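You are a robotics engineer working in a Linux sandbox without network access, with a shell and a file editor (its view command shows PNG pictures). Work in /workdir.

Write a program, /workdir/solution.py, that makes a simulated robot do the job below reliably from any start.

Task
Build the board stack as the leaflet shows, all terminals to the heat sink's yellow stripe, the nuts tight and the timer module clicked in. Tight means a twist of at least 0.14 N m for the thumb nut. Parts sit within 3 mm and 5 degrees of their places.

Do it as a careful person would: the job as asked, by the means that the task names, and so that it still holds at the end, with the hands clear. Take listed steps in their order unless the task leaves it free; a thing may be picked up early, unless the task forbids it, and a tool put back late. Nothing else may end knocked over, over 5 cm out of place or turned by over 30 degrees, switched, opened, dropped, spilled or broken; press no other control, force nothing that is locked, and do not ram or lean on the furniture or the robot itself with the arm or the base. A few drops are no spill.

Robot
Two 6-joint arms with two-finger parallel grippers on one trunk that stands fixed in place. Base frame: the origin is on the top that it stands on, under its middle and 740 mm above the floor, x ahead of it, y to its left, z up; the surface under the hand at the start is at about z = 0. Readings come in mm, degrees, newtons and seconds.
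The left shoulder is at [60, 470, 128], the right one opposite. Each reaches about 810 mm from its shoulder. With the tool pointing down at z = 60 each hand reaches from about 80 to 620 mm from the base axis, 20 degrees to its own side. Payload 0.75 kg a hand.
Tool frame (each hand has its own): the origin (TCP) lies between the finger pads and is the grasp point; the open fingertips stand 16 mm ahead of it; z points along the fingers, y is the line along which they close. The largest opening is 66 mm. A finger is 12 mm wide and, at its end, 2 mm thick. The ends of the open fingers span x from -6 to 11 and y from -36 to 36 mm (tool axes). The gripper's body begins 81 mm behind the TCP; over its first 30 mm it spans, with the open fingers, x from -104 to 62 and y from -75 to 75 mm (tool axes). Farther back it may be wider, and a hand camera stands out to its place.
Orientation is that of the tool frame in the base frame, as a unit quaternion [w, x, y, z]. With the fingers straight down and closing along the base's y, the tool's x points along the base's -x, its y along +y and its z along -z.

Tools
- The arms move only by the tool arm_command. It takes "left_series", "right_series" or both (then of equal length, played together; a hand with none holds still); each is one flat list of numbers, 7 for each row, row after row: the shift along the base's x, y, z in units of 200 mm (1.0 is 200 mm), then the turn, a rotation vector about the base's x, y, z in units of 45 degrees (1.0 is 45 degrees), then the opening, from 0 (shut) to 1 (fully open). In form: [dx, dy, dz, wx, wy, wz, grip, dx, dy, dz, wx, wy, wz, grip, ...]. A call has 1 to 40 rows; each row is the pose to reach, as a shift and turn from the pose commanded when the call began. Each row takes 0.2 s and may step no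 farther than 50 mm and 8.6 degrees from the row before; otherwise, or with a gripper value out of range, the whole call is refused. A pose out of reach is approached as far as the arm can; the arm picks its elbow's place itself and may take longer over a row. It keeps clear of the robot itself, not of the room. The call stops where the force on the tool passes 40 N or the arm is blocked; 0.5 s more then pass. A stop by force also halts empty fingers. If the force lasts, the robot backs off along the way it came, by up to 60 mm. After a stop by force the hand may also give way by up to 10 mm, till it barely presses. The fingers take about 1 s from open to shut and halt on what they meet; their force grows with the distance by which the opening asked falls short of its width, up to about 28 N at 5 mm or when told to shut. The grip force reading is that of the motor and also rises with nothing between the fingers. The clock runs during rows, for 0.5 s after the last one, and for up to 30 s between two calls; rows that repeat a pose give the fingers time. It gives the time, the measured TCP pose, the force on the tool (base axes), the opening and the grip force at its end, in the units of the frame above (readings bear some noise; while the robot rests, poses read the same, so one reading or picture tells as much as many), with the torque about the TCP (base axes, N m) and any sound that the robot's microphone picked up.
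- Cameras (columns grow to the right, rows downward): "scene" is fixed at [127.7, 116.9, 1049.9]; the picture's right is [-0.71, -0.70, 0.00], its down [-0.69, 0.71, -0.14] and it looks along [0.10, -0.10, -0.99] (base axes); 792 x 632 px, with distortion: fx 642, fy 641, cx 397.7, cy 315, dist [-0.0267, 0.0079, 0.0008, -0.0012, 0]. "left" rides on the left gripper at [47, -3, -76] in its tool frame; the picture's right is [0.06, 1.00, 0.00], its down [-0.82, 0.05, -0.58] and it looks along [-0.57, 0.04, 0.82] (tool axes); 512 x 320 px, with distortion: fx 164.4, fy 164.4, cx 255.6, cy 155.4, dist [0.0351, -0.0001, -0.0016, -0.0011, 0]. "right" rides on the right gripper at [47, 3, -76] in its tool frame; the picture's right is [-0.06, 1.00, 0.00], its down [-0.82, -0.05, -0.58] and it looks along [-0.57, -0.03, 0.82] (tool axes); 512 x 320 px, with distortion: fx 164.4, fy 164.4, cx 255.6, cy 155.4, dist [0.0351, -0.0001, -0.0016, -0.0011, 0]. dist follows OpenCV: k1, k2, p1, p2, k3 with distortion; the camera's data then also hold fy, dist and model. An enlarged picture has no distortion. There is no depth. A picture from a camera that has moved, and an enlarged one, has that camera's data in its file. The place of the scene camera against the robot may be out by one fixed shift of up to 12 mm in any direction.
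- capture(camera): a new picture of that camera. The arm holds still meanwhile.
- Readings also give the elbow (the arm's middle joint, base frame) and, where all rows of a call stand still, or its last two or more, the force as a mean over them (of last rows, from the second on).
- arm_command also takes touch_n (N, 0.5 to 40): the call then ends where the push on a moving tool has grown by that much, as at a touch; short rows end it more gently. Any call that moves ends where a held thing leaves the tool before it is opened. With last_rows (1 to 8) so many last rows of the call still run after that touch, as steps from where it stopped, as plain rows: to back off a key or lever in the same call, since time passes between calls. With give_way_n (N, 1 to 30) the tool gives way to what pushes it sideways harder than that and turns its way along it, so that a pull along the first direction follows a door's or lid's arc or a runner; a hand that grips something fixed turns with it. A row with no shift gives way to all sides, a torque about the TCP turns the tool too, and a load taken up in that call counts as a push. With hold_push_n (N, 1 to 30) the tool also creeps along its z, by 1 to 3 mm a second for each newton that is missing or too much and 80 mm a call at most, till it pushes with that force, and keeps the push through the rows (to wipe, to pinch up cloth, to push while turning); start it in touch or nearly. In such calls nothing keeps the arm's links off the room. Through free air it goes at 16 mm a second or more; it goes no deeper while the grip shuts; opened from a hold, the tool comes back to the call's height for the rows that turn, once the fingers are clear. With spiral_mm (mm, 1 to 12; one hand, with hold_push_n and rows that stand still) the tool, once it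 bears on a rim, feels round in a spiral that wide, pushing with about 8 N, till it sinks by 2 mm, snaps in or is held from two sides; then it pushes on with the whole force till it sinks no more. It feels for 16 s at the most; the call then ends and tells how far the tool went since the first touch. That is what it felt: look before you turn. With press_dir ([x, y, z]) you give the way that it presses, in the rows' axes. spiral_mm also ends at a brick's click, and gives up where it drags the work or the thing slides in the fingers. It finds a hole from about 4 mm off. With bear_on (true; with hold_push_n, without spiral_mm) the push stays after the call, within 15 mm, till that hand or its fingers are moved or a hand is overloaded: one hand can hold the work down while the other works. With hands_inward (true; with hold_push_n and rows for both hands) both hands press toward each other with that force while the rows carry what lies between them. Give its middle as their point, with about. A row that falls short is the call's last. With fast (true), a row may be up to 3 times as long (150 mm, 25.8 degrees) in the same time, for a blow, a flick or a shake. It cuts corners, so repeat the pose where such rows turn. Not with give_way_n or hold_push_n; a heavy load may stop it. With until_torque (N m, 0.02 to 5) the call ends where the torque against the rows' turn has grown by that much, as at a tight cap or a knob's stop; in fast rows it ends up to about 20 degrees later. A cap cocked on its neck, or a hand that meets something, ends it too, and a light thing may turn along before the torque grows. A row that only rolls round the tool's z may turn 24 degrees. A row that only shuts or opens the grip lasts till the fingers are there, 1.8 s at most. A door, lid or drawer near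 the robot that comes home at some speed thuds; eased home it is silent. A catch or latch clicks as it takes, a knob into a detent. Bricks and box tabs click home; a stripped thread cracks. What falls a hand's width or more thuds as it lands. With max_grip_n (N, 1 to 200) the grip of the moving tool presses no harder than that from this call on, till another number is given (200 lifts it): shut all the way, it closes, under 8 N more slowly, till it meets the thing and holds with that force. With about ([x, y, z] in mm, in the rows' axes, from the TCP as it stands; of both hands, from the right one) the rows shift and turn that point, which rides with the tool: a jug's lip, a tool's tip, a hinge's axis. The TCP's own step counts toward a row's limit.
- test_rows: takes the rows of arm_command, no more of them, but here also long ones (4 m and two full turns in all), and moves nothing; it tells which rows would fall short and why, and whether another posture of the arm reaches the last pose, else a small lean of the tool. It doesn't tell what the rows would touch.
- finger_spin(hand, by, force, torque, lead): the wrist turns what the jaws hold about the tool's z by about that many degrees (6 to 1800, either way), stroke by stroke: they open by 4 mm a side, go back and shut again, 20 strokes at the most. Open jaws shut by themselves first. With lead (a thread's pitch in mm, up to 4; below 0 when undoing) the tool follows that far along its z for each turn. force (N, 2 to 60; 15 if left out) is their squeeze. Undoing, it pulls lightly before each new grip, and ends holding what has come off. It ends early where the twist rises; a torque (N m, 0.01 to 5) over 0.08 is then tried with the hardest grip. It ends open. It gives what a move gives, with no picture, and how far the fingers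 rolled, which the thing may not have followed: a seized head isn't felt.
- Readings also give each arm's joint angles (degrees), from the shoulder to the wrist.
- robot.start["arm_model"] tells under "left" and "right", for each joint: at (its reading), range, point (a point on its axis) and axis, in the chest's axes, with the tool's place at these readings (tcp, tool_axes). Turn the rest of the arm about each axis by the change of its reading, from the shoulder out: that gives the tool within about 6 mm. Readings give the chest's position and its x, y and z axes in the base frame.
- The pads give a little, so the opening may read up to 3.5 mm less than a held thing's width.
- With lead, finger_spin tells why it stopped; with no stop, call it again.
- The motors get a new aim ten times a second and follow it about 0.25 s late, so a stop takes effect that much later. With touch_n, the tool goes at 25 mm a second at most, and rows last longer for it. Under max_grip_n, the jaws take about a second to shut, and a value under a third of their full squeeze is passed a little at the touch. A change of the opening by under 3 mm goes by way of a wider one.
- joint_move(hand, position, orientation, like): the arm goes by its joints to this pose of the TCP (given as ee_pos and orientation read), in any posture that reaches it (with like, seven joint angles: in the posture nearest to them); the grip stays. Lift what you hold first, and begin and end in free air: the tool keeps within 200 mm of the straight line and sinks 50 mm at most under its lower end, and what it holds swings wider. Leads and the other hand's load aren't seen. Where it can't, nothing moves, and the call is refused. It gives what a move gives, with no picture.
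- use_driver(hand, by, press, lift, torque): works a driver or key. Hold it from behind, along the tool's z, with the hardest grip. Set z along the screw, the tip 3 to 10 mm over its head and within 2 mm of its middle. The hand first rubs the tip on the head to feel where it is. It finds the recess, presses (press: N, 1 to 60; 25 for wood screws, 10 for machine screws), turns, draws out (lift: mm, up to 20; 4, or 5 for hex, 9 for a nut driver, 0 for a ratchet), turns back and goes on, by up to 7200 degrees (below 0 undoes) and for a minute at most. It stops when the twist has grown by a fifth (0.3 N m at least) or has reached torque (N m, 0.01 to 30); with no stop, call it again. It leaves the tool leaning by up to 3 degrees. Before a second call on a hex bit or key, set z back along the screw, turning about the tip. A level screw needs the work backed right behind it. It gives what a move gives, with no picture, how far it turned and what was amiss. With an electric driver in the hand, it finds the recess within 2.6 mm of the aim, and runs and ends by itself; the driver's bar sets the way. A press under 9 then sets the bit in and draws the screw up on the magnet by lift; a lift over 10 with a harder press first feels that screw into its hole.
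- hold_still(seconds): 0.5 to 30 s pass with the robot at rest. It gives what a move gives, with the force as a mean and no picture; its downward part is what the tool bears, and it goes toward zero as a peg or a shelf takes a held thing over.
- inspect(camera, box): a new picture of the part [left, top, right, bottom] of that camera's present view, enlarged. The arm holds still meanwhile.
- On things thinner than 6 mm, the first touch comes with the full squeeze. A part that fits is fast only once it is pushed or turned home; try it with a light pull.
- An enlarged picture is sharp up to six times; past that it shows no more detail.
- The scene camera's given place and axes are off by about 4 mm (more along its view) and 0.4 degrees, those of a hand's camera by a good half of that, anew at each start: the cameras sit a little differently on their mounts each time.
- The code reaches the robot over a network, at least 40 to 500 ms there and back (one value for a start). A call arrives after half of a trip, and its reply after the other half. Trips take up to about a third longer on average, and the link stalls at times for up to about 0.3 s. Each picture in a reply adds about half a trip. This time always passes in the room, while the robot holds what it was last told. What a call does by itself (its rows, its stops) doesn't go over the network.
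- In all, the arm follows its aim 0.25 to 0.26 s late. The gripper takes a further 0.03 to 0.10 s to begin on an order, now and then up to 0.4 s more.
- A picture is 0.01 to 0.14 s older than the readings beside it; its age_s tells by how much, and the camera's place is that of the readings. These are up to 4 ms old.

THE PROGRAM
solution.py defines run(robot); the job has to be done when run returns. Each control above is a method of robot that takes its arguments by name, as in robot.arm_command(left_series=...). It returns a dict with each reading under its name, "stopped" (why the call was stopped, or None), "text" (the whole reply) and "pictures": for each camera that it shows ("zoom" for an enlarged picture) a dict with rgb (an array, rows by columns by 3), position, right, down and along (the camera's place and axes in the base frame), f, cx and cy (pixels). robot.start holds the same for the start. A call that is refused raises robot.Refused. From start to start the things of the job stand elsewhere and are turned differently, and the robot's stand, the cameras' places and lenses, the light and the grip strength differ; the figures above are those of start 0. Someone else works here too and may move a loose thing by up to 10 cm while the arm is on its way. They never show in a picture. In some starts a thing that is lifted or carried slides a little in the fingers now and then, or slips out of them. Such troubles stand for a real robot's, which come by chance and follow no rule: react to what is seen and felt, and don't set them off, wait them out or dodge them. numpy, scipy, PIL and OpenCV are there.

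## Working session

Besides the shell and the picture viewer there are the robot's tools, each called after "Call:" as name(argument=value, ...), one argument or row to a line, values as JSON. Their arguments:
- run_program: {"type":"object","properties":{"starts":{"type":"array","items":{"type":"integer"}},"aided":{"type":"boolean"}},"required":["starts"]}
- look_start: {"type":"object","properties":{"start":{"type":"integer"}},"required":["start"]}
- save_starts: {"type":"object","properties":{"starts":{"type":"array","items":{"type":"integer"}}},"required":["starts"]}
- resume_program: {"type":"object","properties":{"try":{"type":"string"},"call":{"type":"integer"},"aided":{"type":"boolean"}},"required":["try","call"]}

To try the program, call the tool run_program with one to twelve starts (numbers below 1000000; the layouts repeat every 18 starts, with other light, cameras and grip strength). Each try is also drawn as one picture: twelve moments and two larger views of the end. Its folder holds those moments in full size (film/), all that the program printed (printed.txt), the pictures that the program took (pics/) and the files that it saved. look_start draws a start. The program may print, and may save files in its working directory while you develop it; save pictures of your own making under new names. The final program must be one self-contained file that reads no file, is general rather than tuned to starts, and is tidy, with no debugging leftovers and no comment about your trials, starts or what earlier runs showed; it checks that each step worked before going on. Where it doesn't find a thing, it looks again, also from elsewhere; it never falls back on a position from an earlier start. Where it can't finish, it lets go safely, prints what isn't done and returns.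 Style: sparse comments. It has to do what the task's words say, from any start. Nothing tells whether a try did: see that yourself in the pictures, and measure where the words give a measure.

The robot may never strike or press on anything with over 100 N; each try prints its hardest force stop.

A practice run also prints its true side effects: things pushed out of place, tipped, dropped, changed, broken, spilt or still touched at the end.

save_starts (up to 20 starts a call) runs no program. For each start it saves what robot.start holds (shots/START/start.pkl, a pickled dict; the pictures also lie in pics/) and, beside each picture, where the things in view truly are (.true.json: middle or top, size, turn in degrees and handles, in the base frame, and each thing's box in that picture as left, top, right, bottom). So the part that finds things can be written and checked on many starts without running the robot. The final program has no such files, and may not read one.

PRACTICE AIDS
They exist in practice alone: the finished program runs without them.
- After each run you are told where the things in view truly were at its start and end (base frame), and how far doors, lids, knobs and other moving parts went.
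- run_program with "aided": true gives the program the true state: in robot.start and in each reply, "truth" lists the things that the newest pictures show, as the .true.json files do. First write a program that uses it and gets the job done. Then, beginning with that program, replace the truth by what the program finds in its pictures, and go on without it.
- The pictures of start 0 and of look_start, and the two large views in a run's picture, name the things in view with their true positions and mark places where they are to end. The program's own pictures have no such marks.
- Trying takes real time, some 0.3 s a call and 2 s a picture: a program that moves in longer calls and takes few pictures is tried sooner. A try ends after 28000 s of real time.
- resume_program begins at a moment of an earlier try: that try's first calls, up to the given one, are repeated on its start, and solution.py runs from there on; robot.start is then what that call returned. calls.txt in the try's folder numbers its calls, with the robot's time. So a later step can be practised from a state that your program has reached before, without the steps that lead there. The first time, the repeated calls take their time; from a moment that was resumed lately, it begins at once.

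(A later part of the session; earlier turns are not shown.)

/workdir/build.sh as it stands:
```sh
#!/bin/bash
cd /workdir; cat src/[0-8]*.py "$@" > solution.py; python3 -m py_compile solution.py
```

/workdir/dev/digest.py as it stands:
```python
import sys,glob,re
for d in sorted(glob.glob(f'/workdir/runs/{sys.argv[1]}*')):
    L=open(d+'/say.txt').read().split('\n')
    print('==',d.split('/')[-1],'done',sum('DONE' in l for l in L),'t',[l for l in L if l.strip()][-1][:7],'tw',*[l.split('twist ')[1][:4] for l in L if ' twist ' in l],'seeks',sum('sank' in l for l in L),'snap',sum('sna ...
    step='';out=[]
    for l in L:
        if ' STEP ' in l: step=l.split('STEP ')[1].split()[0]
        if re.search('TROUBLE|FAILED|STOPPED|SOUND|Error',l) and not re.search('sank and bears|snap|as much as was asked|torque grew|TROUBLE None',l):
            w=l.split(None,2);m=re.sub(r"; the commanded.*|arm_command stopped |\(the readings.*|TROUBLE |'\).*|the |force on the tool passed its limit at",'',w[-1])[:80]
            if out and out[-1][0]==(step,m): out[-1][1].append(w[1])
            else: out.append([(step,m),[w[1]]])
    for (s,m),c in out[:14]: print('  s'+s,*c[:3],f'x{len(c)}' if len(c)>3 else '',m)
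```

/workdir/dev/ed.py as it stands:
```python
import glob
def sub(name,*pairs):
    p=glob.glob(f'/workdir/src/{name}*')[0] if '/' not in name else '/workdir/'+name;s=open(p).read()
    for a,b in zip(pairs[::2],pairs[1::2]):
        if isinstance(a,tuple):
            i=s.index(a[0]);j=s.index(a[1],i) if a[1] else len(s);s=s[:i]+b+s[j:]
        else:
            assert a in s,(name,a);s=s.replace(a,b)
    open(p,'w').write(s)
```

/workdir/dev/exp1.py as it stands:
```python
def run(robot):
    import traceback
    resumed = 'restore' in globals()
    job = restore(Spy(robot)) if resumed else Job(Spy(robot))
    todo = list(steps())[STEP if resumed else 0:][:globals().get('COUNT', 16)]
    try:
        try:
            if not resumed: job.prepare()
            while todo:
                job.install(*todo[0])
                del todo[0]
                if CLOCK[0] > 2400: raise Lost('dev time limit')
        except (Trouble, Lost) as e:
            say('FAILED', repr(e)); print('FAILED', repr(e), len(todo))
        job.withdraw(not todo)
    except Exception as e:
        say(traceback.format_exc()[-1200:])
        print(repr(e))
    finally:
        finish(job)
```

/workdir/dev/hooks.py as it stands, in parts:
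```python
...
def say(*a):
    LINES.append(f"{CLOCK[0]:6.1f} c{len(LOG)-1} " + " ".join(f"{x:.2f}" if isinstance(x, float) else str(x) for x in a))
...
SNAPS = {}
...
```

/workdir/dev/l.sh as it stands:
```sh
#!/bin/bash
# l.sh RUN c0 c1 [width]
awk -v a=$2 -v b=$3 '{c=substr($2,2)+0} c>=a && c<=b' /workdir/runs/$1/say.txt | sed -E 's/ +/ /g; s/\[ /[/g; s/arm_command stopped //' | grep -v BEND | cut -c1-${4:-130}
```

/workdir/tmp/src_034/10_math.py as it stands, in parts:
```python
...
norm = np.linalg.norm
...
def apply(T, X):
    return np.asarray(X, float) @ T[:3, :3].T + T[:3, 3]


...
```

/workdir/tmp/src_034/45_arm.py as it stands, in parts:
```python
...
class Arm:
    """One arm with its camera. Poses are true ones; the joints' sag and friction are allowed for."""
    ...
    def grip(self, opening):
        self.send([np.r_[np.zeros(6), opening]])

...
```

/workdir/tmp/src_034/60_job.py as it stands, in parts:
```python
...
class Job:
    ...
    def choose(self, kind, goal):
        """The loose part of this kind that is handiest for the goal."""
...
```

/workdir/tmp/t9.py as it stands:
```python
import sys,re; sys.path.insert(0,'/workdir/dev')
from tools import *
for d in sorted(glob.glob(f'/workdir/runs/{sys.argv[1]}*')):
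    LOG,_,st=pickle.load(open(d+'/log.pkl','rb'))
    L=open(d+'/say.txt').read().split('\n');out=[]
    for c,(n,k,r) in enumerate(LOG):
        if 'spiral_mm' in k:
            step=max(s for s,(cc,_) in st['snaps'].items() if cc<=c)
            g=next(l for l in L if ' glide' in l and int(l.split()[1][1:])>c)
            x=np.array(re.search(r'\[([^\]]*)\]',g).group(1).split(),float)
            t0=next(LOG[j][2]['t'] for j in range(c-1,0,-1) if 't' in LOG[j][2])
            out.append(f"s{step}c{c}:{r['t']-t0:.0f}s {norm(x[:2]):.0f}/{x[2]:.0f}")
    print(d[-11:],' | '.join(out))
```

```bash
cd /workdir && dev/l.sh 034_start75 222 246 140 | grep -v "saw\|fit_part"; python3 tmp/t9.py 034; dev/l.sh 034_start85 290 304 140
```

```text
 389.6 c222 DONE 7 spacer
 389.6 c222 STEP 8 spacer (63, 22, 72.4)
 393.0 c223 move right [305. -418. 210.] [-0.15 0.61 0.31 0.42 -0.23 -0.24]
 393.0 c224 SCENE
 393.0 c224 plan spacer [462. -216. 14.] right 0.13 leans 0 0 [223. -69. 87.]
 398.0 c226 grip 66.00 -> 66.00 0.00
 398.0 c226 move right [464. -214. 84.] [3.38 1.22 3.87 0.35 -0.86 0.25]
 398.0 c227 examined [463.4 -216.5 11.4] yaw -0.0 tilt 0.6 TRUTH spacer [472.0, -217.0, 12.0] yaw -177.0 tilt 0
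 398.0 c227 plan spacer [463. -217. 11.] right 0.06 leans 0 0 [223. -69. 87.]
 399.8 c228 grip 28.00 -> 28.00 0.00
 401.1 c229 move right [465. -215. 53.] [1.36 0.68 1.88 0.08 -0.19 0.01]
 403.6 c230 settle [2.7 0.5 4.4 0.3 -0.4 0. ] elbow 68
 403.6 c231 examined [463.5 -216.4 11.7] yaw 0.0 tilt 0.3 0.99/79 TRUTH spacer [472.0, -217.0, 12.0] yaw -177.0 tilt 0
 405.6 c232 glide [-0.7 -0.2 0.3 0. 0.1 0.1] F [2.0, 1.1, 2.2] gap 28.00
 406.9 c233 grip 0.00 -> 0.00 25.90
 406.9 c233 TROUBLE Trouble('the fingers missed the spacer') 
 410.0 c235 glide [-1.5 -0.9 -5. -0.3 0.6 -0. ] F [-0.3, -1.2, -2.9] gap 0.00
 410.0 c235 plan spacer [311. -47. 14.] right 0.05 leans 0 0 [222. -69. 87.]
 414.2 c237 grip 66.00 -> 65.90 0.10
 414.2 c237 move right [311. -45. 84.] [0.63 3.52 2.73 -0.26 0. 0.07]
 414.2 c238 examined [311.1 -46.6 11.8] yaw -0.0 tilt 0.5 TRUTH spacer [319.0, -47.0, 12.0] yaw -15.0 tilt 0
 414.2 c238 plan spacer [311. -47. 12.] right 0.04 leans 0 0 [222. -69. 87.]
 416.2 c239 grip 28.00 -> 27.80 0.00
 417.5 c240 move right [312. -44. 54.] [0.03 1.72 1.29 -0.2 0.11 0.05]
 420.0 c241 settle [-1.8 -0.6 -2.4 -0.5 0.3 -0.2] elbow 65
 420.0 c242 examined [310.6 -47.1 11.9] yaw 0.1 tilt 0.3 0.88/71 TRUTH spacer [319.0, -47.0, 12.0] yaw -15.0 tilt 0
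 422.0 c243 glide [1.1 -1. 1.6 -0.1 0.1 -0.1] F [1.2, 1.6, 3.0] gap 27.80
 426.9 c245 settle [-0.6 -0.6 -0.3 -0. -0. 0. ] elbow 67
 428.3 c246 grip 0.00 -> 11.30 33.10
034_start71 s15c563:7s 0/-8
034_start72 s0c45:21s 3/-20 | s5c161:11s 2/-10 | s6c185:5s 0/-4 | s15c606:3s 2/-7
034_start73 s0c45:7s 0/-8 | s0c46:10s 0/-8 | s5c179:9s 3/-6 | s6c202:7s 2/-4 | s8c248:20s 2/-14 | s15c645:7s 1/-5
034_start74 s5c184:20s 8/-20 | s15c674:7s 1/-8
034_start75 s1c71:21s 4/-10 | s2c97:21s 9/-18 | s5c168:6s 2/-6 | s7c215:6s 2/-8 | s7c216:4s 2/-8 | s10c303:12s 3/-9 | s15c593:10s 0/-6
034_start76 s15c581:3s 0/-7
034_start77 s15c621:3s 1/-7
034_start78 s0c47:7s 2/-9 | s4c145:6s 1/-7 | s5c167:6s 1/-10 | s5c168:12s 1/-10 | s15c644:8s 1/-6
034_start79 s15c605:4s 1/-6
034_start80 s10c290:18s 4/-18 | s15c624:3s 0/-7
034_start81 s5c177:5s 2/-11 | s15c667:3s 1/0
034_start85 s3c112:5s 2/-17 | s3c113:9s 2/-17 | s5c162:3s 0/-6 | s5c163:7s 0/-6 | s6c189:8s 1/-2 | s6c190:4s 1/-2 | s8c244:6s 1/-8 | s9c268:5s 2/-8 | s10c313:2s 1/-7 | s15c618:7s 1/-5
 457.6 c290 STOPPED in row 7 (left hand): the held thing left the tool; the commanded pose is now the measured one
 457.6 c290 TROUBLE Slip('the blue board has fallen') 
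 460.3 c292 grip 24.50 -> 25.10 2.00
 461.5 c293 glide [5.4 2.7 -5.3 0.7 -0.3 0.3] F [-0.6, 1.3, -2.9] gap 24.70
 464.1 c294 move left [304. 418. 210.] [1.38 0.39 -2.38 -0.22 -0.03 -0.13]
 464.1 c295 SCENE
 464.1 c295 saw tim[443. -361.] thu[351. -3.] thu[138. -74.] thu[74. -353.] thu[59. -135.]
 464.1 c295 newcomers blue board [523. -695.] [275. -6.]
 468.7 c297 grip 66.00 -> 66.10 0.00
 468.7 c297 move right [275. -67. 256.] [0.26 1.02 -1.39 -0.52 0.28 -0.05]
 468.7 c298 saw thu[351. -3.]
 468.7 c298 fit_part blue board 0.96 273 [256.4 -6.9 86. ] yaw -90.0 tilt 0.3 TRUTH stacking board [259.0, -10.0, 68.0] yaw -90.0 tilt 0
 468.7 c298 examined [256.4 -6.9 86. ] yaw -90.0 tilt 0.3 TRUTH stacking board [259.0, -10.0, 94.0] yaw -90.0 tilt 0
 468.7 c298 plan blue board [256. -7. 86.] right 0.33 leans 0 0 [254. -4. 105.]
 472.3 c299 move right [254. -4. 179.] [-2.76 0.54 1.26 -0.19 0.04 -0.39]
 472.3 c300 saw thu[351. -4.]
 472.3 c300 fit_part blue board 0.88 224 [256.2 -7.6 86.4] yaw -90.0 tilt 0.3 TRUTH stacking board [259.0, -10.0, 94.0] yaw -90.0 tilt 0
 472.3 c300 examined [256.2 -7.6 86.4] yaw -90.0 tilt 0.3 0.87/222 TRUTH stacking board [259.0, -10.0, 94.0] yaw -90.0 tilt 0
 472.3 c300 plan blue board [256. -8. 86.] right 0.19 leans 0 0 [254. -4. 105.]
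 474.4 c301 move right [254. -5. 131.] [-0.91 0.69 -0.97 -0.54 -0.14 -0.19]
 476.8 c302 settle [-1.4 1.1 -2.9 -0.7 0.2 -0.2] elbow 53
 476.8 c303 saw thu[351. -4.]
 476.8 c303 fit_part blue board 0.90 215 [256.2 -7.4 86.2] yaw -90.1 tilt 0.1 TRUTH stacking board [259.0, -10.0, 94.0] yaw -90.0 tilt 0
 476.8 c303 examined [256.2 -7.4 86.1] yaw -90.1 tilt 0.2 0.89/213 TRUTH stacking board [259.0, -10.0, 94.0] yaw -90.0 tilt 0
 478.9 c304 glide [-1.3 0.8 1.7 0.1 -0.2 -0. ] F [0.7, 0.2, 1.5] gap 66.10
```

```bash
cd /workdir && python3 - <<'EOF'
import sys; sys.path.insert(0,'dev')
from ed import sub
sub('60','''        part = self.choose(kind, goal)
        part.tries += 1
''','''        part = self.choose(kind, goal)
        if kind.is_board and part.fitted and norm(apply(part.T - goal, kind.hull), axis=1).max() < 4.5:
            return
        part.tries += 1
''')
EOF
cat > dev/sab.py <<'EOF'
_play, _approaches = Arm.play, Job.approaches
SAB = dict(rng=None, todo=None, armed=None)
def approaches(self, arm, tool, goal, entry):
    if SAB['rng'] is None:
        rng = SAB['rng'] = np.random.default_rng(int(abs(self.world.sink[0, 3]) * 1000))
        SAB['todo'] = {*rng.choice([0, 5, 10], 2, replace=False).tolist(), *rng.choice([11, 12, 13, 14], 2, replace=False).tolist()}
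    step = max(SNAPS)
    if step in SAB['todo']:
        SAB['todo'].discard(step); SAB['armed'] = int(SAB['rng'].choice([0, 1], p=[0.8, 0.2]))
    return _approaches(self, arm, tool, goal, entry)
def play(self, qs, opening=None, **options):
    if SAB['armed'] is not None and self.held and len(qs) > 2:
        SAB['armed'] -= 1
        if SAB['armed'] < 0:
            SAB['armed'] = None
            k = int(SAB['rng'].uniform(0.15, 0.97) * len(qs))
            say('SABOTAGE', self.held.kind.name, k, len(qs), options)
            _play(self, qs, [0] * k + [min(self.gap + 8, 66)] * (len(qs) - k), **options)
            return self.grip(0)
    return _play(self, qs, opening, **options)
Arm.play, Job.approaches = play, approaches
EOF
./build.sh; python3 dev/lint.py; ./build.sh dev/hooks.py dev/sab.py dev/exp1.py
```

```text
unused globals ['run']
unused attrs ['__lt__']
unknown attrs ['FIRM', 'LIGHT', 'LOOSE', 'REACH']
long lines 0
```

Call:
run_program(
  starts=[82,83,84,86,87,88,89,90,91,93,94,95],
  aided=true,
)

```text
start 82: the program ran to its end; ended at 1244 s after 693 calls; force stops 0; side effects: none; picture: runs/035_start82/film.png
truly, at the start (base frame, mm): stacking board middle [397.0, 383.0, 19.0], turned 29.0 degrees; stacking board middle [124.0, 262.0, 17.0], turned -149.0 degrees; stacking board middle [299.0, 289.0, 23.0], turned -73.0 degrees; spacer middle [263.0, -254.0, 12.0], turned -91.0 degrees; spacer middle [263.0, -53.0, 12.0], turned -69.0 degrees; spacer middle [476.0, -313.0, 12.0], turned 74.0 degrees; spacer middle [116.0, -116.0, 12.0], turned 128.0 degrees; spacer middle [379.0, 114.0, 12.0], turned -26.0 degrees; spacer middle [386.0, 170.0, 12.0], turned 59.0 degrees; spacer middle [268.0, -393.0, 12.0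], turned 149.0 degrees; spacer middle [108.0, -291.0, 12.0], turned -67.0 degrees; thumb nut middle [182.0, -129.0, 7.0], turned 86.0 degrees; thumb nut middle [453.0, -48.0, 7.0], turned -118.0 degrees; thumb nut middle [163.0, -290.0, 7.0], turned -125.0 degrees; thumb nut middle [484.0, -429.0, 7.0], turned -37.0 degrees; timer module middle [157.0, -12.0, 14.0], turned 128.0 degrees
truly, at the end (base frame, mm): stacking board middle [359.0, -10.0, 41.0], turned -90.0 degrees; stacking board middle [358.0, -10.0, 67.0], turned -90.0 degrees; stacking board middle [358.0, -9.0, 94.0], turned -90.0 degrees; spacer middle [380.0, -72.0, 73.0], turned -76.0 degrees; spacer middle [380.0, -72.0, 46.0], turned -63.0 degrees; spacer middle [337.0, -72.0, 46.0], turned 109.0 degrees; spacer middle [337.0, 53.0, 46.0], turned -24.0 degrees; spacer middle [380.0, 53.0, 46.0], turned 17.0 degrees; spacer middle [336.0, 53.0, 73.0], turned -140.0 degrees; spacer middle [336.0, -72.0, 73.0], turned -84.0 degrees; thumb nut middle [336.0, 54.0, 94.0], turned -135.0 degrees; thumb nut middle [336.0, -72.0, 94.0], turned -154.0 degrees; thumb nut middle [380.0, -73.0, 94.0], turned -30.0 degrees; thumb nut middle [380.0, 53.0, 94.0], turned 167.0 degrees; timer module middle [370.0, -9.0, 102.0], turned -90.0 degrees; board rest middle [299.0, 289.0, 7.0], turned -73.0 degrees

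start 83: the program ran to its end; ended at 849 s after 561 calls; force stops 0; side effects: none; picture: runs/035_start83/film.png
truly, at the start (base frame, mm): stacking board middle [471.0, 370.0, 9.0], turned 165.0 degrees; stacking board middle [183.0, 230.0, 18.0], turned -22.0 degrees; stacking board middle [410.0, 183.0, 9.0], turned 17.0 degrees; spacer middle [460.0, 11.0, 12.0], turned -92.0 degrees; spacer middle [520.0, -298.0, 12.0], turned 71.0 degrees; spacer middle [487.0, -304.0, 12.0], turned -170.0 degrees; spacer middle [188.0, -217.0, 12.0], turned 152.0 degrees; spacer middle [467.0, -87.0, 12.0], turned -160.0 degrees; spacer middle [495.0, -117.0, 12.0], turned -160.0 degrees; spacer middle [163.0, -339.0, 12.0], turned -32.0 degrees; spacer middle [463.0, -231.0, 12.0], turned 133.0 degrees; thumb nut middle [261.0, -225.0, 7.0], turned 14.0 degrees; thumb nut middle [477.0, -24.0, 7.0], turned -164.0 degrees; thumb nut middle [192.0, -284.0, 7.0], turned -34.0 degrees; timer module middle [427.0, -45.0, 14.0], turned -125.0 degrees; heat sink middle [358.0, -10.0, 49.0], turned -90.0 degrees
truly, at the end (base frame, mm): stacking board middle [358.0, -10.0, 41.0], turned -90.0 degrees; stacking board middle [357.0, -9.0, 68.0], turned -91.0 degrees; stacking board middle [472.0, -44.0, 13.0], turned -113.0 degrees; spacer middle [380.0, 53.0, 73.0], turned 67.0 degrees; spacer middle [335.0, -73.0, 46.0], turned 99.0 degrees; spacer middle [381.0, 53.0, 46.0], turned -25.0 degrees; spacer middle [336.0, 54.0, 46.0], turned 115.0 degrees; spacer middle [336.0, 53.0, 73.0], turned -146.0 degrees; spacer middle [379.0, -73.0, 73.0], turned -157.0 degrees; spacer middle [336.0, -73.0, 73.0], turned 158.0 degrees; thumb nut middle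 [261.0, -225.0, 7.0], turned 14.0 degrees; thumb nut middle [482.0, -33.0, 9.0], turned -131.0 degrees; thumb nut middle [192.0, -284.0, 7.0], turned -34.0 degrees; thumb nut middle [183.0, -149.0, 7.0], turned -90.0 degrees; timer module middle [425.0, -40.0, 11.0], turned -113.0 degrees; board rest middle [353.0, 278.0, 7.0], turned -89.0 degrees
FAILED Lost('no blue board was found') 6

start 84: the program ran to its end; ended at 338 s after 202 calls; force stops 0; side effects: none; picture: runs/035_start84/film.png
truly, at the start (base frame, mm): stacking board middle [298.0, 345.0, 19.0], turned -106.0 degrees; stacking board middle [6.0, 241.0, 16.0], turned 151.0 degrees; stacking board middle [206.0, 274.0, 23.0], turned -93.0 degrees; spacer middle [382.0, -45.0, 12.0], turned -132.0 degrees; spacer middle [352.0, 137.0, 12.0], turned -53.0 degrees; spacer middle [126.0, 30.0, 12.0], turned -12.0 degrees; spacer middle [146.0, -240.0, 12.0], turned 52.0 degrees; spacer middle [387.0, 30.0, 12.0], turned -103.0 degrees; spacer middle [278.0, -201.0, 18.0], turned -143.0 degrees; spacer middle [324.0, -237.0, 18.0], turned 3.0 degrees; spacer middle [376.0, -182.0, 12.0], turned -132.0 degrees; thumb nut middle [151.0, -171.0, 7.0], turned 40.0 degrees; thumb nut middle [12.0, -148.0, 7.0], turned 146.0 degrees; thumb nut middle [72.0, -299.0, 7.0], turned 177.0 degrees; thumb nut middle [286.0, -439.0, 7.0], turned 57.0 degrees; timer module middle [375.0, -224.0, 14.0], turned -103.0 degrees
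truly, at the end (base frame, mm): stacking board middle [274.0, -11.0, 50.0], turned -89.0 degrees; stacking board middle [6.0, 241.0, 16.0], turned 151.0 degrees; stacking board middle [206.0, 274.0, 23.0], turned -93.0 degrees; spacer middle [382.0, -45.0, 12.0], turned -132.0 degrees; spacer middle [352.0, 137.0, 12.0], turned -53.0 degrees; spacer middle [126.0, 30.0, 12.0], turned -12.0 degrees; spacer middle [146.0, -240.0, 12.0], turned 52.0 degrees; spacer middle [387.0, 30.0, 12.0], turned -103.0 degrees; spacer middle [278.0, -201.0, 18.0], turned -143.0 degrees; spacer middle [324.0, -237.0, 18.0], turned 3.0 degrees; spacer middle [376.0, -182.0, 12.0], turned -132.0 degrees; thumb nut middle [151.0, -171.0, 7.0], turned 40.0 degrees; thumb nut middle [12.0, -148.0, 7.0], turned 146.0 degrees; thumb nut middle [72.0, -299.0, 7.0], turned 177.0 degrees; thumb nut middle [286.0, -439.0, 7.0], turned 57.0 degrees; timer module middle [375.0, -224.0, 14.0], turned -103.0 degrees
FAILED Lost('no tan board was found') 16

start 86: the program ran to its end; ended at 1206 s after 618 calls; force stops 0; side effects: none; picture: runs/035_start86/film.png
truly, at the start (base frame, mm): stacking board middle [331.0, 346.0, 21.0], turned -30.0 degrees; stacking board middle [30.0, 287.0, 18.0], turned -32.0 degrees; stacking board middle [195.0, 320.0, 23.0], turned -94.0 degrees; spacer middle [298.0, -74.0, 18.0], turned 72.0 degrees; spacer middle [108.0, -60.0, 12.0], turned 157.0 degrees; spacer middle [80.0, 28.0, 12.0], turned 142.0 degrees; spacer middle [377.0, -85.0, 12.0], turned 146.0 degrees; spacer middle [397.0, -135.0, 12.0], turned -158.0 degrees; spacer middle [138.0, -249.0, 12.0], turned 55.0 degrees; spacer middle [253.0, -126.0, 18.0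], turned 62.0 degrees; spacer middle [328.0, -111.0, 18.0], turned 48.0 degrees; thumb nut middle [260.0, 224.0, 7.0], turned -52.0 degrees; thumb nut middle [160.0, -307.0, 7.0], turned 149.0 degrees; thumb nut middle [107.0, -156.0, 7.0], turned 70.0 degrees; thumb nut middle [380.0, 1.0, 7.0], turned -21.0 degrees; timer module middle [164.0, 93.0, 14.0], turned -176.0 degrees
truly, at the end (base frame, mm): stacking board middle [258.0, 90.0, 41.0], turned -90.0 degrees; stacking board middle [258.0, 90.0, 67.0], turned -91.0 degrees; stacking board middle [258.0, 90.0, 94.0], turned -90.0 degrees; spacer middle [280.0, 27.0, 46.0], turned 106.0 degrees; spacer middle [237.0, 153.0, 46.0], turned 172.0 degrees; spacer middle [235.0, 27.0, 73.0], turned 164.0 degrees; spacer middle [236.0, 27.0, 46.0], turned -128.0 degrees; spacer middle [280.0, 27.0, 73.0], turned 54.0 degrees; spacer middle [280.0, 153.0, 73.0], turned 77.0 degrees; spacer middle [236.0, 153.0, 73.0], turned 79.0 degrees; thumb nut middle [281.0, 153.0, 94.0], turned 96.0 degrees; thumb nut middle [236.0, 27.0, 94.0], turned -94.0 degrees; thumb nut middle [280.0, 27.0, 94.0], turned 153.0 degrees; thumb nut middle [237.0, 153.0, 94.0], turned -81.0 degrees; timer module middle [270.0, 90.0, 102.0], turned -91.0 degrees; board rest middle [194.0, 323.0, 7.0], turned -93.0 degrees

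start 87: the program ran to its end; ended at 819 s after 527 calls; force stops 0; side effects: none; picture: runs/035_start87/film.png
truly, at the start (base frame, mm): stacking board middle [370.0, 250.0, 23.0], turned 62.0 degrees; stacking board middle [93.0, 301.0, 17.0], turned 10.0 degrees; stacking board middle [254.0, 234.0, 19.0], turned -118.0 degrees; spacer middle [422.0, 55.0, 12.0], turned 111.0 degrees; spacer middle [337.0, -90.0, 12.0], turned -135.0 degrees; spacer middle [425.0, -309.0, 12.0], turned 23.0 degrees; spacer middle [218.0, 42.0, 12.0], turned -169.0 degrees; spacer middle [436.0, -139.0, 12.0], turned -149.0 degrees; spacer middle [395.0, 120.0, 12.0], turned 21.0 degrees; spacer middle [428.0, -341.0, 12.0], turned -26.0 degrees; spacer middle [228.0, -56.0, 12.0], turned 149.0 degrees; thumb nut middle [476.0, -302.0, 7.0], turned 151.0 degrees; thumb nut middle [215.0, 93.0, 7.0], turned 161.0 degrees; thumb nut middle [438.0, -184.0, 7.0], turned 169.0 degrees; thumb nut middle [530.0, -183.0, 7.0], turned 41.0 degrees; timer module middle [402.0, -37.0, 14.0], turned 76.0 degrees
truly, at the end (base frame, mm): stacking board middle [309.0, 40.0, 41.0], turned -90.0 degrees; stacking board middle [308.0, 41.0, 68.0], turned -90.0 degrees; stacking board middle [205.0, 99.0, 12.0], turned -42.0 degrees; spacer middle [286.0, 104.0, 46.0], turned 96.0 degrees; spacer middle [331.0, -22.0, 46.0], turned -139.0 degrees; spacer middle [330.0, -22.0, 73.0], turned 53.0 degrees; spacer middle [330.0, 104.0, 46.0], turned -154.0 degrees; spacer middle [286.0, 104.0, 73.0], turned -92.0 degrees; spacer middle [286.0, -21.0, 46.0], turned 37.0 degrees; spacer middle [287.0, -22.0, 73.0], turned 19.0 degrees; spacer middle [330.0, 103.0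, 73.0], turned 163.0 degrees; thumb nut middle [476.0, -302.0, 7.0], turned 151.0 degrees; thumb nut middle [179.0, 45.0, 7.0], turned -103.0 degrees; thumb nut middle [438.0, -184.0, 7.0], turned 169.0 degrees; thumb nut middle [530.0, -183.0, 7.0], turned 41.0 degrees; timer module middle [402.0, -37.0, 14.0], turned 76.0 degrees
FAILED Lost('no blue board was found') 6

start 88: the program ran to its end; ended at 1288 s after 664 calls; force stops 0; side effects: none; picture: runs/035_start88/film.png
truly, at the start (base frame, mm): stacking board middle [430.0, 363.0, 9.0], turned -53.0 degrees; stacking board middle [266.0, 388.0, 17.0], turned -28.0 degrees; stacking board middle [84.0, 235.0, 9.0], turned 73.0 degrees; spacer middle [107.0, -33.0, 12.0], turned -49.0 degrees; spacer middle [373.0, 56.0, 12.0], turned -12.0 degrees; spacer middle [374.0, -190.0, 12.0], turned -69.0 degrees; spacer middle [35.0, -102.0, 12.0], turned -24.0 degrees; spacer middle [254.0, 186.0, 12.0], turned -121.0 degrees; spacer middle [160.0, 48.0, 12.0], turned -105.0 degrees; spacer middle [332.0, -336.0, 12.0], turned -3.0 degrees; spacer middle [63.0, -195.0, 12.0], turned -24.0 degrees; thumb nut middle [223.0, -72.0, 7.0], turned -11.0 degrees; thumb nut middle [311.0, -302.0, 13.0], turned 108.0 degrees; thumb nut middle [285.0, -146.0, 13.0], turned -34.0 degrees; thumb nut middle [149.0, 1.0, 7.0], turned -4.0 degrees; timer module middle [144.0, -114.0, 14.0], turned -62.0 degrees
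truly, at the end (base frame, mm): stacking board middle [258.0, 41.0, 41.0], turned -90.0 degrees; stacking board middle [259.0, 41.0, 67.0], turned -90.0 degrees; stacking board middle [258.0, 41.0, 94.0], turned -90.0 degrees; spacer middle [236.0, 104.0, 73.0], turned -34.0 degrees; spacer middle [280.0, -22.0, 46.0], turned -54.0 degrees; spacer middle [280.0, 104.0, 46.0], turned -122.0 degrees; spacer middle [236.0, 104.0, 46.0], turned -100.0 degrees; spacer middle [236.0, -22.0, 46.0], turned 44.0 degrees; spacer middle [236.0, -22.0, 73.0], turned -37.0 degrees; thumb nut middle [236.0, 104.0, 94.0], turned -23.0 degrees; thumb nut middle [236.0, -22.0, 94.0], turned -169.0 degrees; thumb nut middle [280.0, -22.0, 94.0], turned 135.0 degrees; thumb nut middle [280.0, 104.0, 94.0], turned 154.0 degrees; timer module middle [270.0, 40.0, 102.0], turned -90.0 degrees; board rest middle [268.0, 300.0, 7.0], turned -90.0 degrees; peg plate middle [261.0, -210.0, 7.0], turned -90.0 degrees

start 89: the program ran to its end; ended at 1311 s after 706 calls; force stops 0; side effects: none; picture: runs/035_start89/film.png
truly, at the start (base frame, mm): stacking board middle [465.0, 304.0, 12.0], turned -157.0 degrees; stacking board middle [192.0, 343.0, 20.0], turned 99.0 degrees; stacking board middle [441.0, 118.0, 9.0], turned -4.0 degrees; spacer middle [257.0, -71.0, 12.0], turned 56.0 degrees; spacer middle [269.0, 75.0, 12.0], turned -7.0 degrees; spacer middle [438.0, -133.0, 12.0], turned -8.0 degrees; spacer middle [162.0, -331.0, 12.0], turned -128.0 degrees; spacer middle [273.0, -126.0, 12.0], turned -23.0 degrees; spacer middle [562.0, -327.0, 12.0], turned 40.0 degrees; spacer middle [210.0, -151.0, 12.0], turned 82.0 degrees; spacer middle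 [276.0, -312.0, 6.0], turned 90.0 degrees; thumb nut middle [65.0, -154.0, 7.0], turned 17.0 degrees; thumb nut middle [235.0, -21.0, 7.0], turned 35.0 degrees; thumb nut middle [342.0, -339.0, 13.0], turned -149.0 degrees; thumb nut middle [493.0, -88.0, 7.0], turned -123.0 degrees; timer module middle [146.0, -182.0, 14.0], turned 116.0 degrees
truly, at the end (base frame, mm): stacking board middle [358.0, -10.0, 41.0], turned -90.0 degrees; stacking board middle [359.0, -9.0, 67.0], turned -90.0 degrees; stacking board middle [358.0, -10.0, 94.0], turned -90.0 degrees; spacer middle [337.0, 54.0, 46.0], turned 71.0 degrees; spacer middle [381.0, 54.0, 46.0], turned -23.0 degrees; spacer middle [380.0, -72.0, 73.0], turned 6.0 degrees; spacer middle [337.0, -72.0, 46.0], turned -35.0 degrees; spacer middle [337.0, -73.0, 73.0], turned 84.0 degrees; spacer middle [336.0, 53.0, 73.0], turned 36.0 degrees; thumb nut middle [381.0, -72.0, 94.0], turned -175.0 degrees; thumb nut middle [381.0, 54.0, 94.0], turned 154.0 degrees; thumb nut middle [337.0, 54.0, 94.0], turned 59.0 degrees; thumb nut middle [337.0, -72.0, 94.0], turned -151.0 degrees; timer module middle [370.0, -10.0, 102.0], turned -90.0 degrees; board rest middle [307.0, 277.0, 7.0], turned -86.0 degrees; peg plate middle [361.0, -260.0, 7.0], turned -90.0 degrees

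start 90: the program ran to its end; ended at 1297 s after 765 calls; force stops 0; side effects: none; picture: runs/035_start90/film.png
truly, at the start (base frame, mm): stacking board middle [469.0, 210.0, 9.0], turned 67.0 degrees; stacking board middle [200.0, 294.0, 18.0], turned -139.0 degrees; stacking board middle [340.0, 395.0, 23.0], turned -82.0 degrees; spacer middle [476.0, 83.0, 12.0], turned 100.0 degrees; spacer middle [402.0, -106.0, 18.0], turned -164.0 degrees; spacer middle [448.0, -39.0, 12.0], turned 73.0 degrees; spacer middle [412.0, -40.0, 12.0], turned -56.0 degrees; spacer middle [235.0, 135.0, 12.0], turned -120.0 degrees; spacer middle [297.0, -331.0, 12.0], turned 4.0 degrees; spacer middle [480.0, -119.0, 12.0], turned -28.0 degrees; spacer middle [465.0, 37.0, 12.0], turned -177.0 degrees; thumb nut middle [260.0, -68.0, 7.0], turned 131.0 degrees; thumb nut middle [223.0, -265.0, 7.0], turned 155.0 degrees; thumb nut middle [319.0, -278.0, 7.0], turned -76.0 degrees; thumb nut middle [256.0, 87.0, 7.0], turned 101.0 degrees; timer module middle [255.0, 181.0, 14.0], turned 4.0 degrees
truly, at the end (base frame, mm): stacking board middle [358.0, 91.0, 41.0], turned -91.0 degrees; stacking board middle [358.0, 90.0, 67.0], turned -91.0 degrees; stacking board middle [358.0, 90.0, 94.0], turned -91.0 degrees; spacer middle [336.0, 153.0, 46.0], turned 109.0 degrees; spacer middle [336.0, 27.0, 46.0], turned -143.0 degrees; spacer middle [337.0, 153.0, 73.0], turned -57.0 degrees; spacer middle [381.0, 152.0, 46.0], turned -106.0 degrees; thumb nut middle [-2084.0, -1285.0, -730.0], turned 31.0 degrees; thumb nut middle [379.0, 27.0, 94.0], turned -77.0 degrees; thumb nut middle [337.0, 153.0, 94.0], turned 101.0 degrees; thumb nut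 middle [381.0, 153.0, 94.0], turned -134.0 degrees; timer module middle [189.0, 174.0, 11.0], turned 142.0 degrees; board rest middle [340.0, 395.0, 7.0], turned -82.0 degrees; peg plate middle [361.0, -160.0, 7.0], turned -90.0 degrees; heat sink middle [358.0, 90.0, 49.0], turned -91.0 degrees; magnifying glass middle [648.0, -400.0, 9.0], turned -65.0 degrees
FAILED Lost('no thumb nut was found') 2

start 91: the program ran to its end; ended at 713 s after 365 calls; force stops 0; side effects: none; picture: runs/035_start91/film.png
truly, at the start (base frame, mm): stacking board middle [345.0, 257.0, 21.0], turned -178.0 degrees; stacking board middle [76.0, 220.0, 17.0], turned -79.0 degrees; stacking board middle [205.0, 266.0, 23.0], turned -74.0 degrees; spacer middle [385.0, 94.0, 12.0], turned 170.0 degrees; spacer middle [374.0, -271.0, 12.0], turned -124.0 degrees; spacer middle [300.0, -172.0, 18.0], turned -144.0 degrees; spacer middle [386.0, -20.0, 12.0], turned -61.0 degrees; spacer middle [348.0, -115.0, 12.0], turned 159.0 degrees; spacer middle [80.0, -20.0, 12.0], turned -71.0 degrees; spacer middle [420.0, -209.0, 12.0], turned -56.0 degrees; thumb nut middle [115.0, -223.0, 7.0], turned 24.0 degrees; thumb nut middle [340.0, -41.0, 7.0], turned -38.0 degrees; thumb nut middle [399.0, -152.0, 7.0], turned 44.0 degrees; thumb nut middle [384.0, -90.0, 7.0], turned 118.0 degrees; timer module middle [141.0, 34.0, 14.0], turned -162.0 degrees; peg plate middle [261.0, -210.0, 7.0], turned -90.0 degrees
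truly, at the end (base frame, mm): stacking board middle [259.0, 40.0, 41.0], turned -90.0 degrees; stacking board middle [159.0, 106.0, 9.0], turned -65.0 degrees; stacking board middle [205.0, 266.0, 23.0], turned -74.0 degrees; spacer middle [236.0, 103.0, 46.0], turned 139.0 degrees; spacer middle [280.0, -23.0, 46.0], turned -95.0 degrees; spacer middle [300.0, -172.0, 18.0], turned -144.0 degrees; spacer middle [386.0, -20.0, 12.0], turned -61.0 degrees; spacer middle [348.0, -115.0, 12.0], turned 159.0 degrees; spacer middle [280.0, 103.0, 46.0], turned -25.0 degrees; spacer middle [236.0, -24.0, 46.0], turned -25.0 degrees; thumb nut middle [115.0, -223.0, 7.0], turned 24.0 degrees; thumb nut middle [340.0, -41.0, 7.0], turned -38.0 degrees; thumb nut middle [399.0, -152.0, 7.0], turned 44.0 degrees; thumb nut middle [384.0, -90.0, 7.0], turned 118.0 degrees; timer module middle [130.0, 32.0, 14.0], turned 162.0 degrees; board rest middle [229.0, 230.0, 7.0], turned -91.0 degrees
FAILED Lost('no green board was found') 11

start 93: the program ran to its end; ended at 1664 s after 799 calls; force stops 0; side effects: none; picture: runs/035_start93/film.png
truly, at the start (base frame, mm): stacking board middle [242.0, 297.0, 21.0], turned -161.0 degrees; stacking board middle [21.0, 256.0, 18.0], turned 169.0 degrees; stacking board middle [35.0, 126.0, 9.0], turned -9.0 degrees; spacer middle [106.0, 45.0, 12.0], turned -77.0 degrees; spacer middle [272.0, -306.0, 18.0], turned -128.0 degrees; spacer middle [-75.0, -162.0, 12.0], turned -9.0 degrees; spacer middle [330.0, -408.0, 12.0], turned 95.0 degrees; spacer middle [472.0, -217.0, 12.0], turned -177.0 degrees; spacer middle [319.0, -47.0, 12.0], turned -15.0 degrees; spacer middle [420.0, -284.0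, 12.0], turned 180.0 degrees; spacer middle [371.0, -324.0, 12.0], turned -176.0 degrees; thumb nut middle [17.0, -201.0, 7.0], turned -57.0 degrees; thumb nut middle [345.0, -164.0, 7.0], turned -106.0 degrees; thumb nut middle [234.0, -153.0, 7.0], turned 92.0 degrees; thumb nut middle [131.0, -128.0, 7.0], turned -123.0 degrees; timer module middle [313.0, 16.0, 14.0], turned 121.0 degrees
truly, at the end (base frame, mm): stacking board middle [208.0, -10.0, 41.0], turned -90.0 degrees; stacking board middle [208.0, -9.0, 67.0], turned -90.0 degrees; stacking board middle [208.0, -9.0, 94.0], turned -90.0 degrees; spacer middle [186.0, 53.0, 46.0], turned -54.0 degrees; spacer middle [185.0, -73.0, 73.0], turned 157.0 degrees; spacer middle [230.0, -73.0, 46.0], turned -102.0 degrees; spacer middle [185.0, -73.0, 46.0], turned 1.0 degrees; spacer middle [186.0, 53.0, 73.0], turned 115.0 degrees; spacer middle [229.0, -73.0, 73.0], turned -123.0 degrees; thumb nut middle [186.0, -73.0, 94.0], turned 21.0 degrees; thumb nut middle [186.0, 53.0, 94.0], turned 0.0 degrees; thumb nut middle [230.0, 53.0, 94.0], turned -159.0 degrees; thumb nut middle [230.0, -73.0, 94.0], turned 77.0 degrees; timer module middle [220.0, -9.0, 102.0], turned -90.0 degrees; notebook middle [468.0, 470.0, 7.0], turned -96.0 degrees; peg plate middle [203.0, -287.0, 7.0], turned -100.0 degrees

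start 94: the program ran to its end; ended at 426 s after 245 calls; force stops 0; side effects: none; picture: runs/035_start94/film.png
truly, at the start (base frame, mm): stacking board middle [276.0, 309.0, 17.0], turned -104.0 degrees; stacking board middle [4.0, 173.0, 20.0], turned 59.0 degrees; stacking board middle [130.0, 248.0, 23.0], turned -86.0 degrees; spacer middle [54.0, -125.0, 12.0], turned 175.0 degrees; spacer middle [196.0, -370.0, 12.0], turned -148.0 degrees; spacer middle [135.0, -195.0, 12.0], turned 28.0 degrees; spacer middle [291.0, -52.0, 12.0], turned 27.0 degrees; spacer middle [206.0, -422.0, 12.0], turned -4.0 degrees; spacer middle [74.0, -70.0, 12.0], turned 6.0 degrees; spacer middle [94.0, 5.0, 12.0], turned 41.0 degrees; spacer middle [134.0, 68.0, 12.0], turned 42.0 degrees; thumb nut middle [199.0, 163.0, 7.0], turned -164.0 degrees; thumb nut middle [93.0, -123.0, 7.0], turned 53.0 degrees; thumb nut middle [228.0, -249.0, 13.0], turned -133.0 degrees; thumb nut middle [432.0, -245.0, 7.0], turned 105.0 degrees; timer module middle [67.0, -334.0, 14.0], turned -111.0 degrees
truly, at the end (base frame, mm): stacking board middle [208.0, -10.0, 41.0], turned -90.0 degrees; stacking board middle [91.0, -1.0, 9.0], turned -86.0 degrees; stacking board middle [130.0, 248.0, 23.0], turned -86.0 degrees; spacer middle [54.0, -125.0, 12.0], turned 175.0 degrees; spacer middle [196.0, -370.0, 12.0], turned -148.0 degrees; spacer middle [135.0, -195.0, 12.0], turned 28.0 degrees; spacer middle [229.0, -74.0, 46.0], turned 27.0 degrees; spacer middle [206.0, -422.0, 12.0], turned -4.0 degrees; spacer middle [186.0, -74.0, 46.0], turned -10.0 degrees; spacer middle [187.0, 53.0, 46.0], turned -135.0 degrees; spacer middle [230.0, 53.0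, 46.0], turned 43.0 degrees; thumb nut middle [199.0, 163.0, 7.0], turned -164.0 degrees; thumb nut middle [93.0, -123.0, 7.0], turned 53.0 degrees; thumb nut middle [228.0, -249.0, 13.0], turned -133.0 degrees; thumb nut middle [432.0, -245.0, 7.0], turned 105.0 degrees; timer module middle [67.0, -334.0, 14.0], turned -111.0 degrees
FAILED Trouble('the green board cannot be reached') 11

start 95: the program ran to its end; ended at 401 s after 264 calls; force stops 0; side effects: none; picture: runs/035_start95/film.png
truly, at the start (base frame, mm): stacking board middle [382.0, 298.0, 19.0], turned 4.0 degrees; stacking board middle [82.0, 279.0, 18.0], turned 174.0 degrees; stacking board middle [252.0, 265.0, 23.0], turned -104.0 degrees; spacer middle [147.0, -358.0, 12.0], turned -112.0 degrees; spacer middle [269.0, -103.0, 6.0], turned 1.0 degrees; spacer middle [413.0, -72.0, 12.0], turned -35.0 degrees; spacer middle [113.0, -142.0, 12.0], turned -137.0 degrees; spacer middle [393.0, 11.0, 12.0], turned -5.0 degrees; spacer middle [402.0, 163.0, 12.0], turned 164.0 degrees; spacer middle [420.0, 109.0, 12.0], turned 104.0 degrees; spacer middle [272.0, -175.0, 18.0], turned -130.0 degrees; thumb nut middle [462.0, -224.0, 7.0], turned 121.0 degrees; thumb nut middle [198.0, -164.0, 7.0], turned 109.0 degrees; thumb nut middle [180.0, -241.0, 7.0], turned -38.0 degrees; thumb nut middle [187.0, -89.0, 7.0], turned -28.0 degrees; timer module middle [341.0, -340.0, 14.0], turned 118.0 degrees
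truly, at the end (base frame, mm): stacking board middle [308.0, 41.0, 41.0], turned -90.0 degrees; stacking board middle [312.0, 42.0, 78.0], turned -90.0 degrees; stacking board middle [252.0, 265.0, 23.0], turned -104.0 degrees; spacer middle [330.0, -22.0, 46.0], turned 113.0 degrees; spacer middle [286.0, 104.0, 46.0], turned 173.0 degrees; spacer middle [413.0, -72.0, 12.0], turned -35.0 degrees; spacer middle [113.0, -142.0, 12.0], turned -137.0 degrees; spacer middle [330.0, 104.0, 46.0], turned -23.0 degrees; spacer middle [402.0, 163.0, 12.0], turned 164.0 degrees; spacer middle [420.0, 109.0, 12.0], turned 104.0 degrees; spacer middle [286.0, -23.0, 46.0], turned -127.0 degrees; thumb nut middle [462.0, -224.0, 7.0], turned 121.0 degrees; thumb nut middle [198.0, -164.0, 7.0], turned 109.0 degrees; thumb nut middle [180.0, -241.0, 7.0], turned -38.0 degrees; thumb nut middle [187.0, -89.0, 7.0], turned -28.0 degrees; timer module middle [341.0, -340.0, 14.0], turned 118.0 degrees
FAILED Trouble('the green board cannot be reached') 11
```

```bash
cd /workdir && ls && ls runs | tail -15 && wc -l src/*.py && python3 dev/digest.py 035 | head -120
```

```text
__pycache__
build.sh
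dev
mont.py
pics
runs
shots
solution.py
src
start0
tmp
034_start80
034_start81
034_start85
035_start82
035_start83
035_start84
035_start86
035_start87
035_start88
035_start89
035_start90
035_start91
035_start93
035_start94
035_start95
   108 src/10_math.py
    98 src/20_shape.py
   220 src/25_parts.py
   143 src/30_view.py
   340 src/35_spot.py
    42 src/40_kin.py
   344 src/45_arm.py
   323 src/50_world.py
   585 src/60_job.py
  2203 total
== 035_start82 done 16 t 1243.6  tw 0.24 0.27 0.24 0.26 seeks 3 snap 1
  s5 c167  Slip('green board has fallen
  s10 c312  Slip('blue board has fallen
  s12 c460  Slip('thumb nut has fallen
  s13 c544  Slip('thumb nut has fallen
== 035_start83 done 10 t  848.5  tw seeks 1 snap 0
  s0 c41  Slip('tan board has fallen
  s1 c73 c77 c82 x5 Mistake('spacer was not where it was expected
  s2 c117  Mistake('spacer was not where it was expected
  s5 c196  SOUND heard: thud
  s5 c197  Slip('green board has fallen
  s10 c354  STOPPED in row 9 (left hand): held thing left tool
  s10 c354  Slip('blue board has fallen
  s10 c383  STOPPED in row 28 (left hand): held thing left tool
  s10 c383  Slip('blue board has fallen
  s10 c559  FAILED Lost('no blue board was found
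== 035_start84 done 0 t  337.7  tw seeks 0 snap 0
  s0 c43  Slip('tan board has fallen
  s0 c200  FAILED Lost('no tan board was found
== 035_start86 done 16 t 1205.9  tw 0.25 0.26 0.25 0.25 seeks 1 snap 1
  s5 c153  Slip('green board has fallen
  s7 c208  Mistake('spacer was not where it was expected
  s10 c287  Slip('blue board has fallen
  s11 c330  Slip('thumb nut has fallen
  s12 c408  Slip('thumb nut has fallen
== 035_start87 done 10 t  818.9  tw seeks 2 snap 0
  s0 c41  Slip('tan board has fallen
  s2 c110  Mistake('spacer was not where it was expected
  s4 c165  Mistake('spacer was not where it was expected
  s10 c357  Slip('blue board has fallen
  s10 c525  FAILED Lost('no blue board was found
== 035_start88 done 16 t 1288.0  tw 0.24 0.24 0.24 0.24 seeks 1 snap 1
  s0 c41  Slip('tan board has fallen
  s6 c194  Mistake('spacer was not where it was expected
  s7 c222  Mistake('spacer was not where it was expected
  s10 c302  Slip('blue board has fallen
  s11 c349  Slip('thumb nut has fallen
  s13 c494  SOUND heard: thud
  s13 c495  Slip('thumb nut has fallen
== 035_start89 done 16 t 1310.8  tw 0.23 0.23 0.23 0.21 seeks 3 snap 1
  s0 c41  Slip('tan board has fallen
  s5 c188  Slip('green board has fallen
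  s12 c422  SOUND heard: thud
  s12 c423  Slip('thumb nut has fallen
  s13 c512  SOUND heard: thud
  s13 c513  Slip('thumb nut has fallen
== 035_start90 done 14 t 1297.4  tw 0.25 0.24 0.27 seeks 1 snap 0
  s0 c41  Slip('tan board has fallen
  s10 c300  Slip('blue board has fallen
  s12 c416  SOUND heard: thud, thud
  s12 c417  Slip('thumb nut has fallen
  s14 c763  FAILED Lost('no thumb nut was found
== 035_start91 done 5 t  712.5  tw seeks 0 snap 0
  s0 c52  Slip('tan board has fallen
  s1 c85  Mistake('spacer was not where it was expected
  s5 c187  Slip('green board has fallen
  s5 c247  Mistake('green board was not where it was expected
  s5 c363  FAILED Lost('no green board was found
== 035_start93 done 16 t 1664.1  tw 0.20 0.18 0.21 0.18 seeks 5 snap 1
  s0 c41  Slip('tan board has fallen
  s2 c110  Mistake('spacer was not where it was expected
  s5 c189  SOUND heard: thud
  s5 c190  Slip('green board has fallen
  s11 c406  SOUND heard: thud
  s11 c407  Slip('thumb nut has fallen
  s13 c589  SOUND heard: thud
  s13 c590  Slip('thumb nut has fallen
== 035_start94 done 5 t  426.0  tw seeks 0 snap 0
  s5 c154  Slip('green board has fallen
  s5 c161 c162 c163 x4 Trouble('green board cannot be reached
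  s5 c243  FAILED Trouble('green board cannot be reached
== 035_start95 done 5 t  401.4  tw seeks 1 snap 0
  s0 c43  Slip('tan board has fallen
  s5 c173  Slip('green board has fallen
  s5 c181 c182 c183 x4 Trouble('green board cannot be reached
  s5 c262  FAILED Trouble('green board cannot be reached
```

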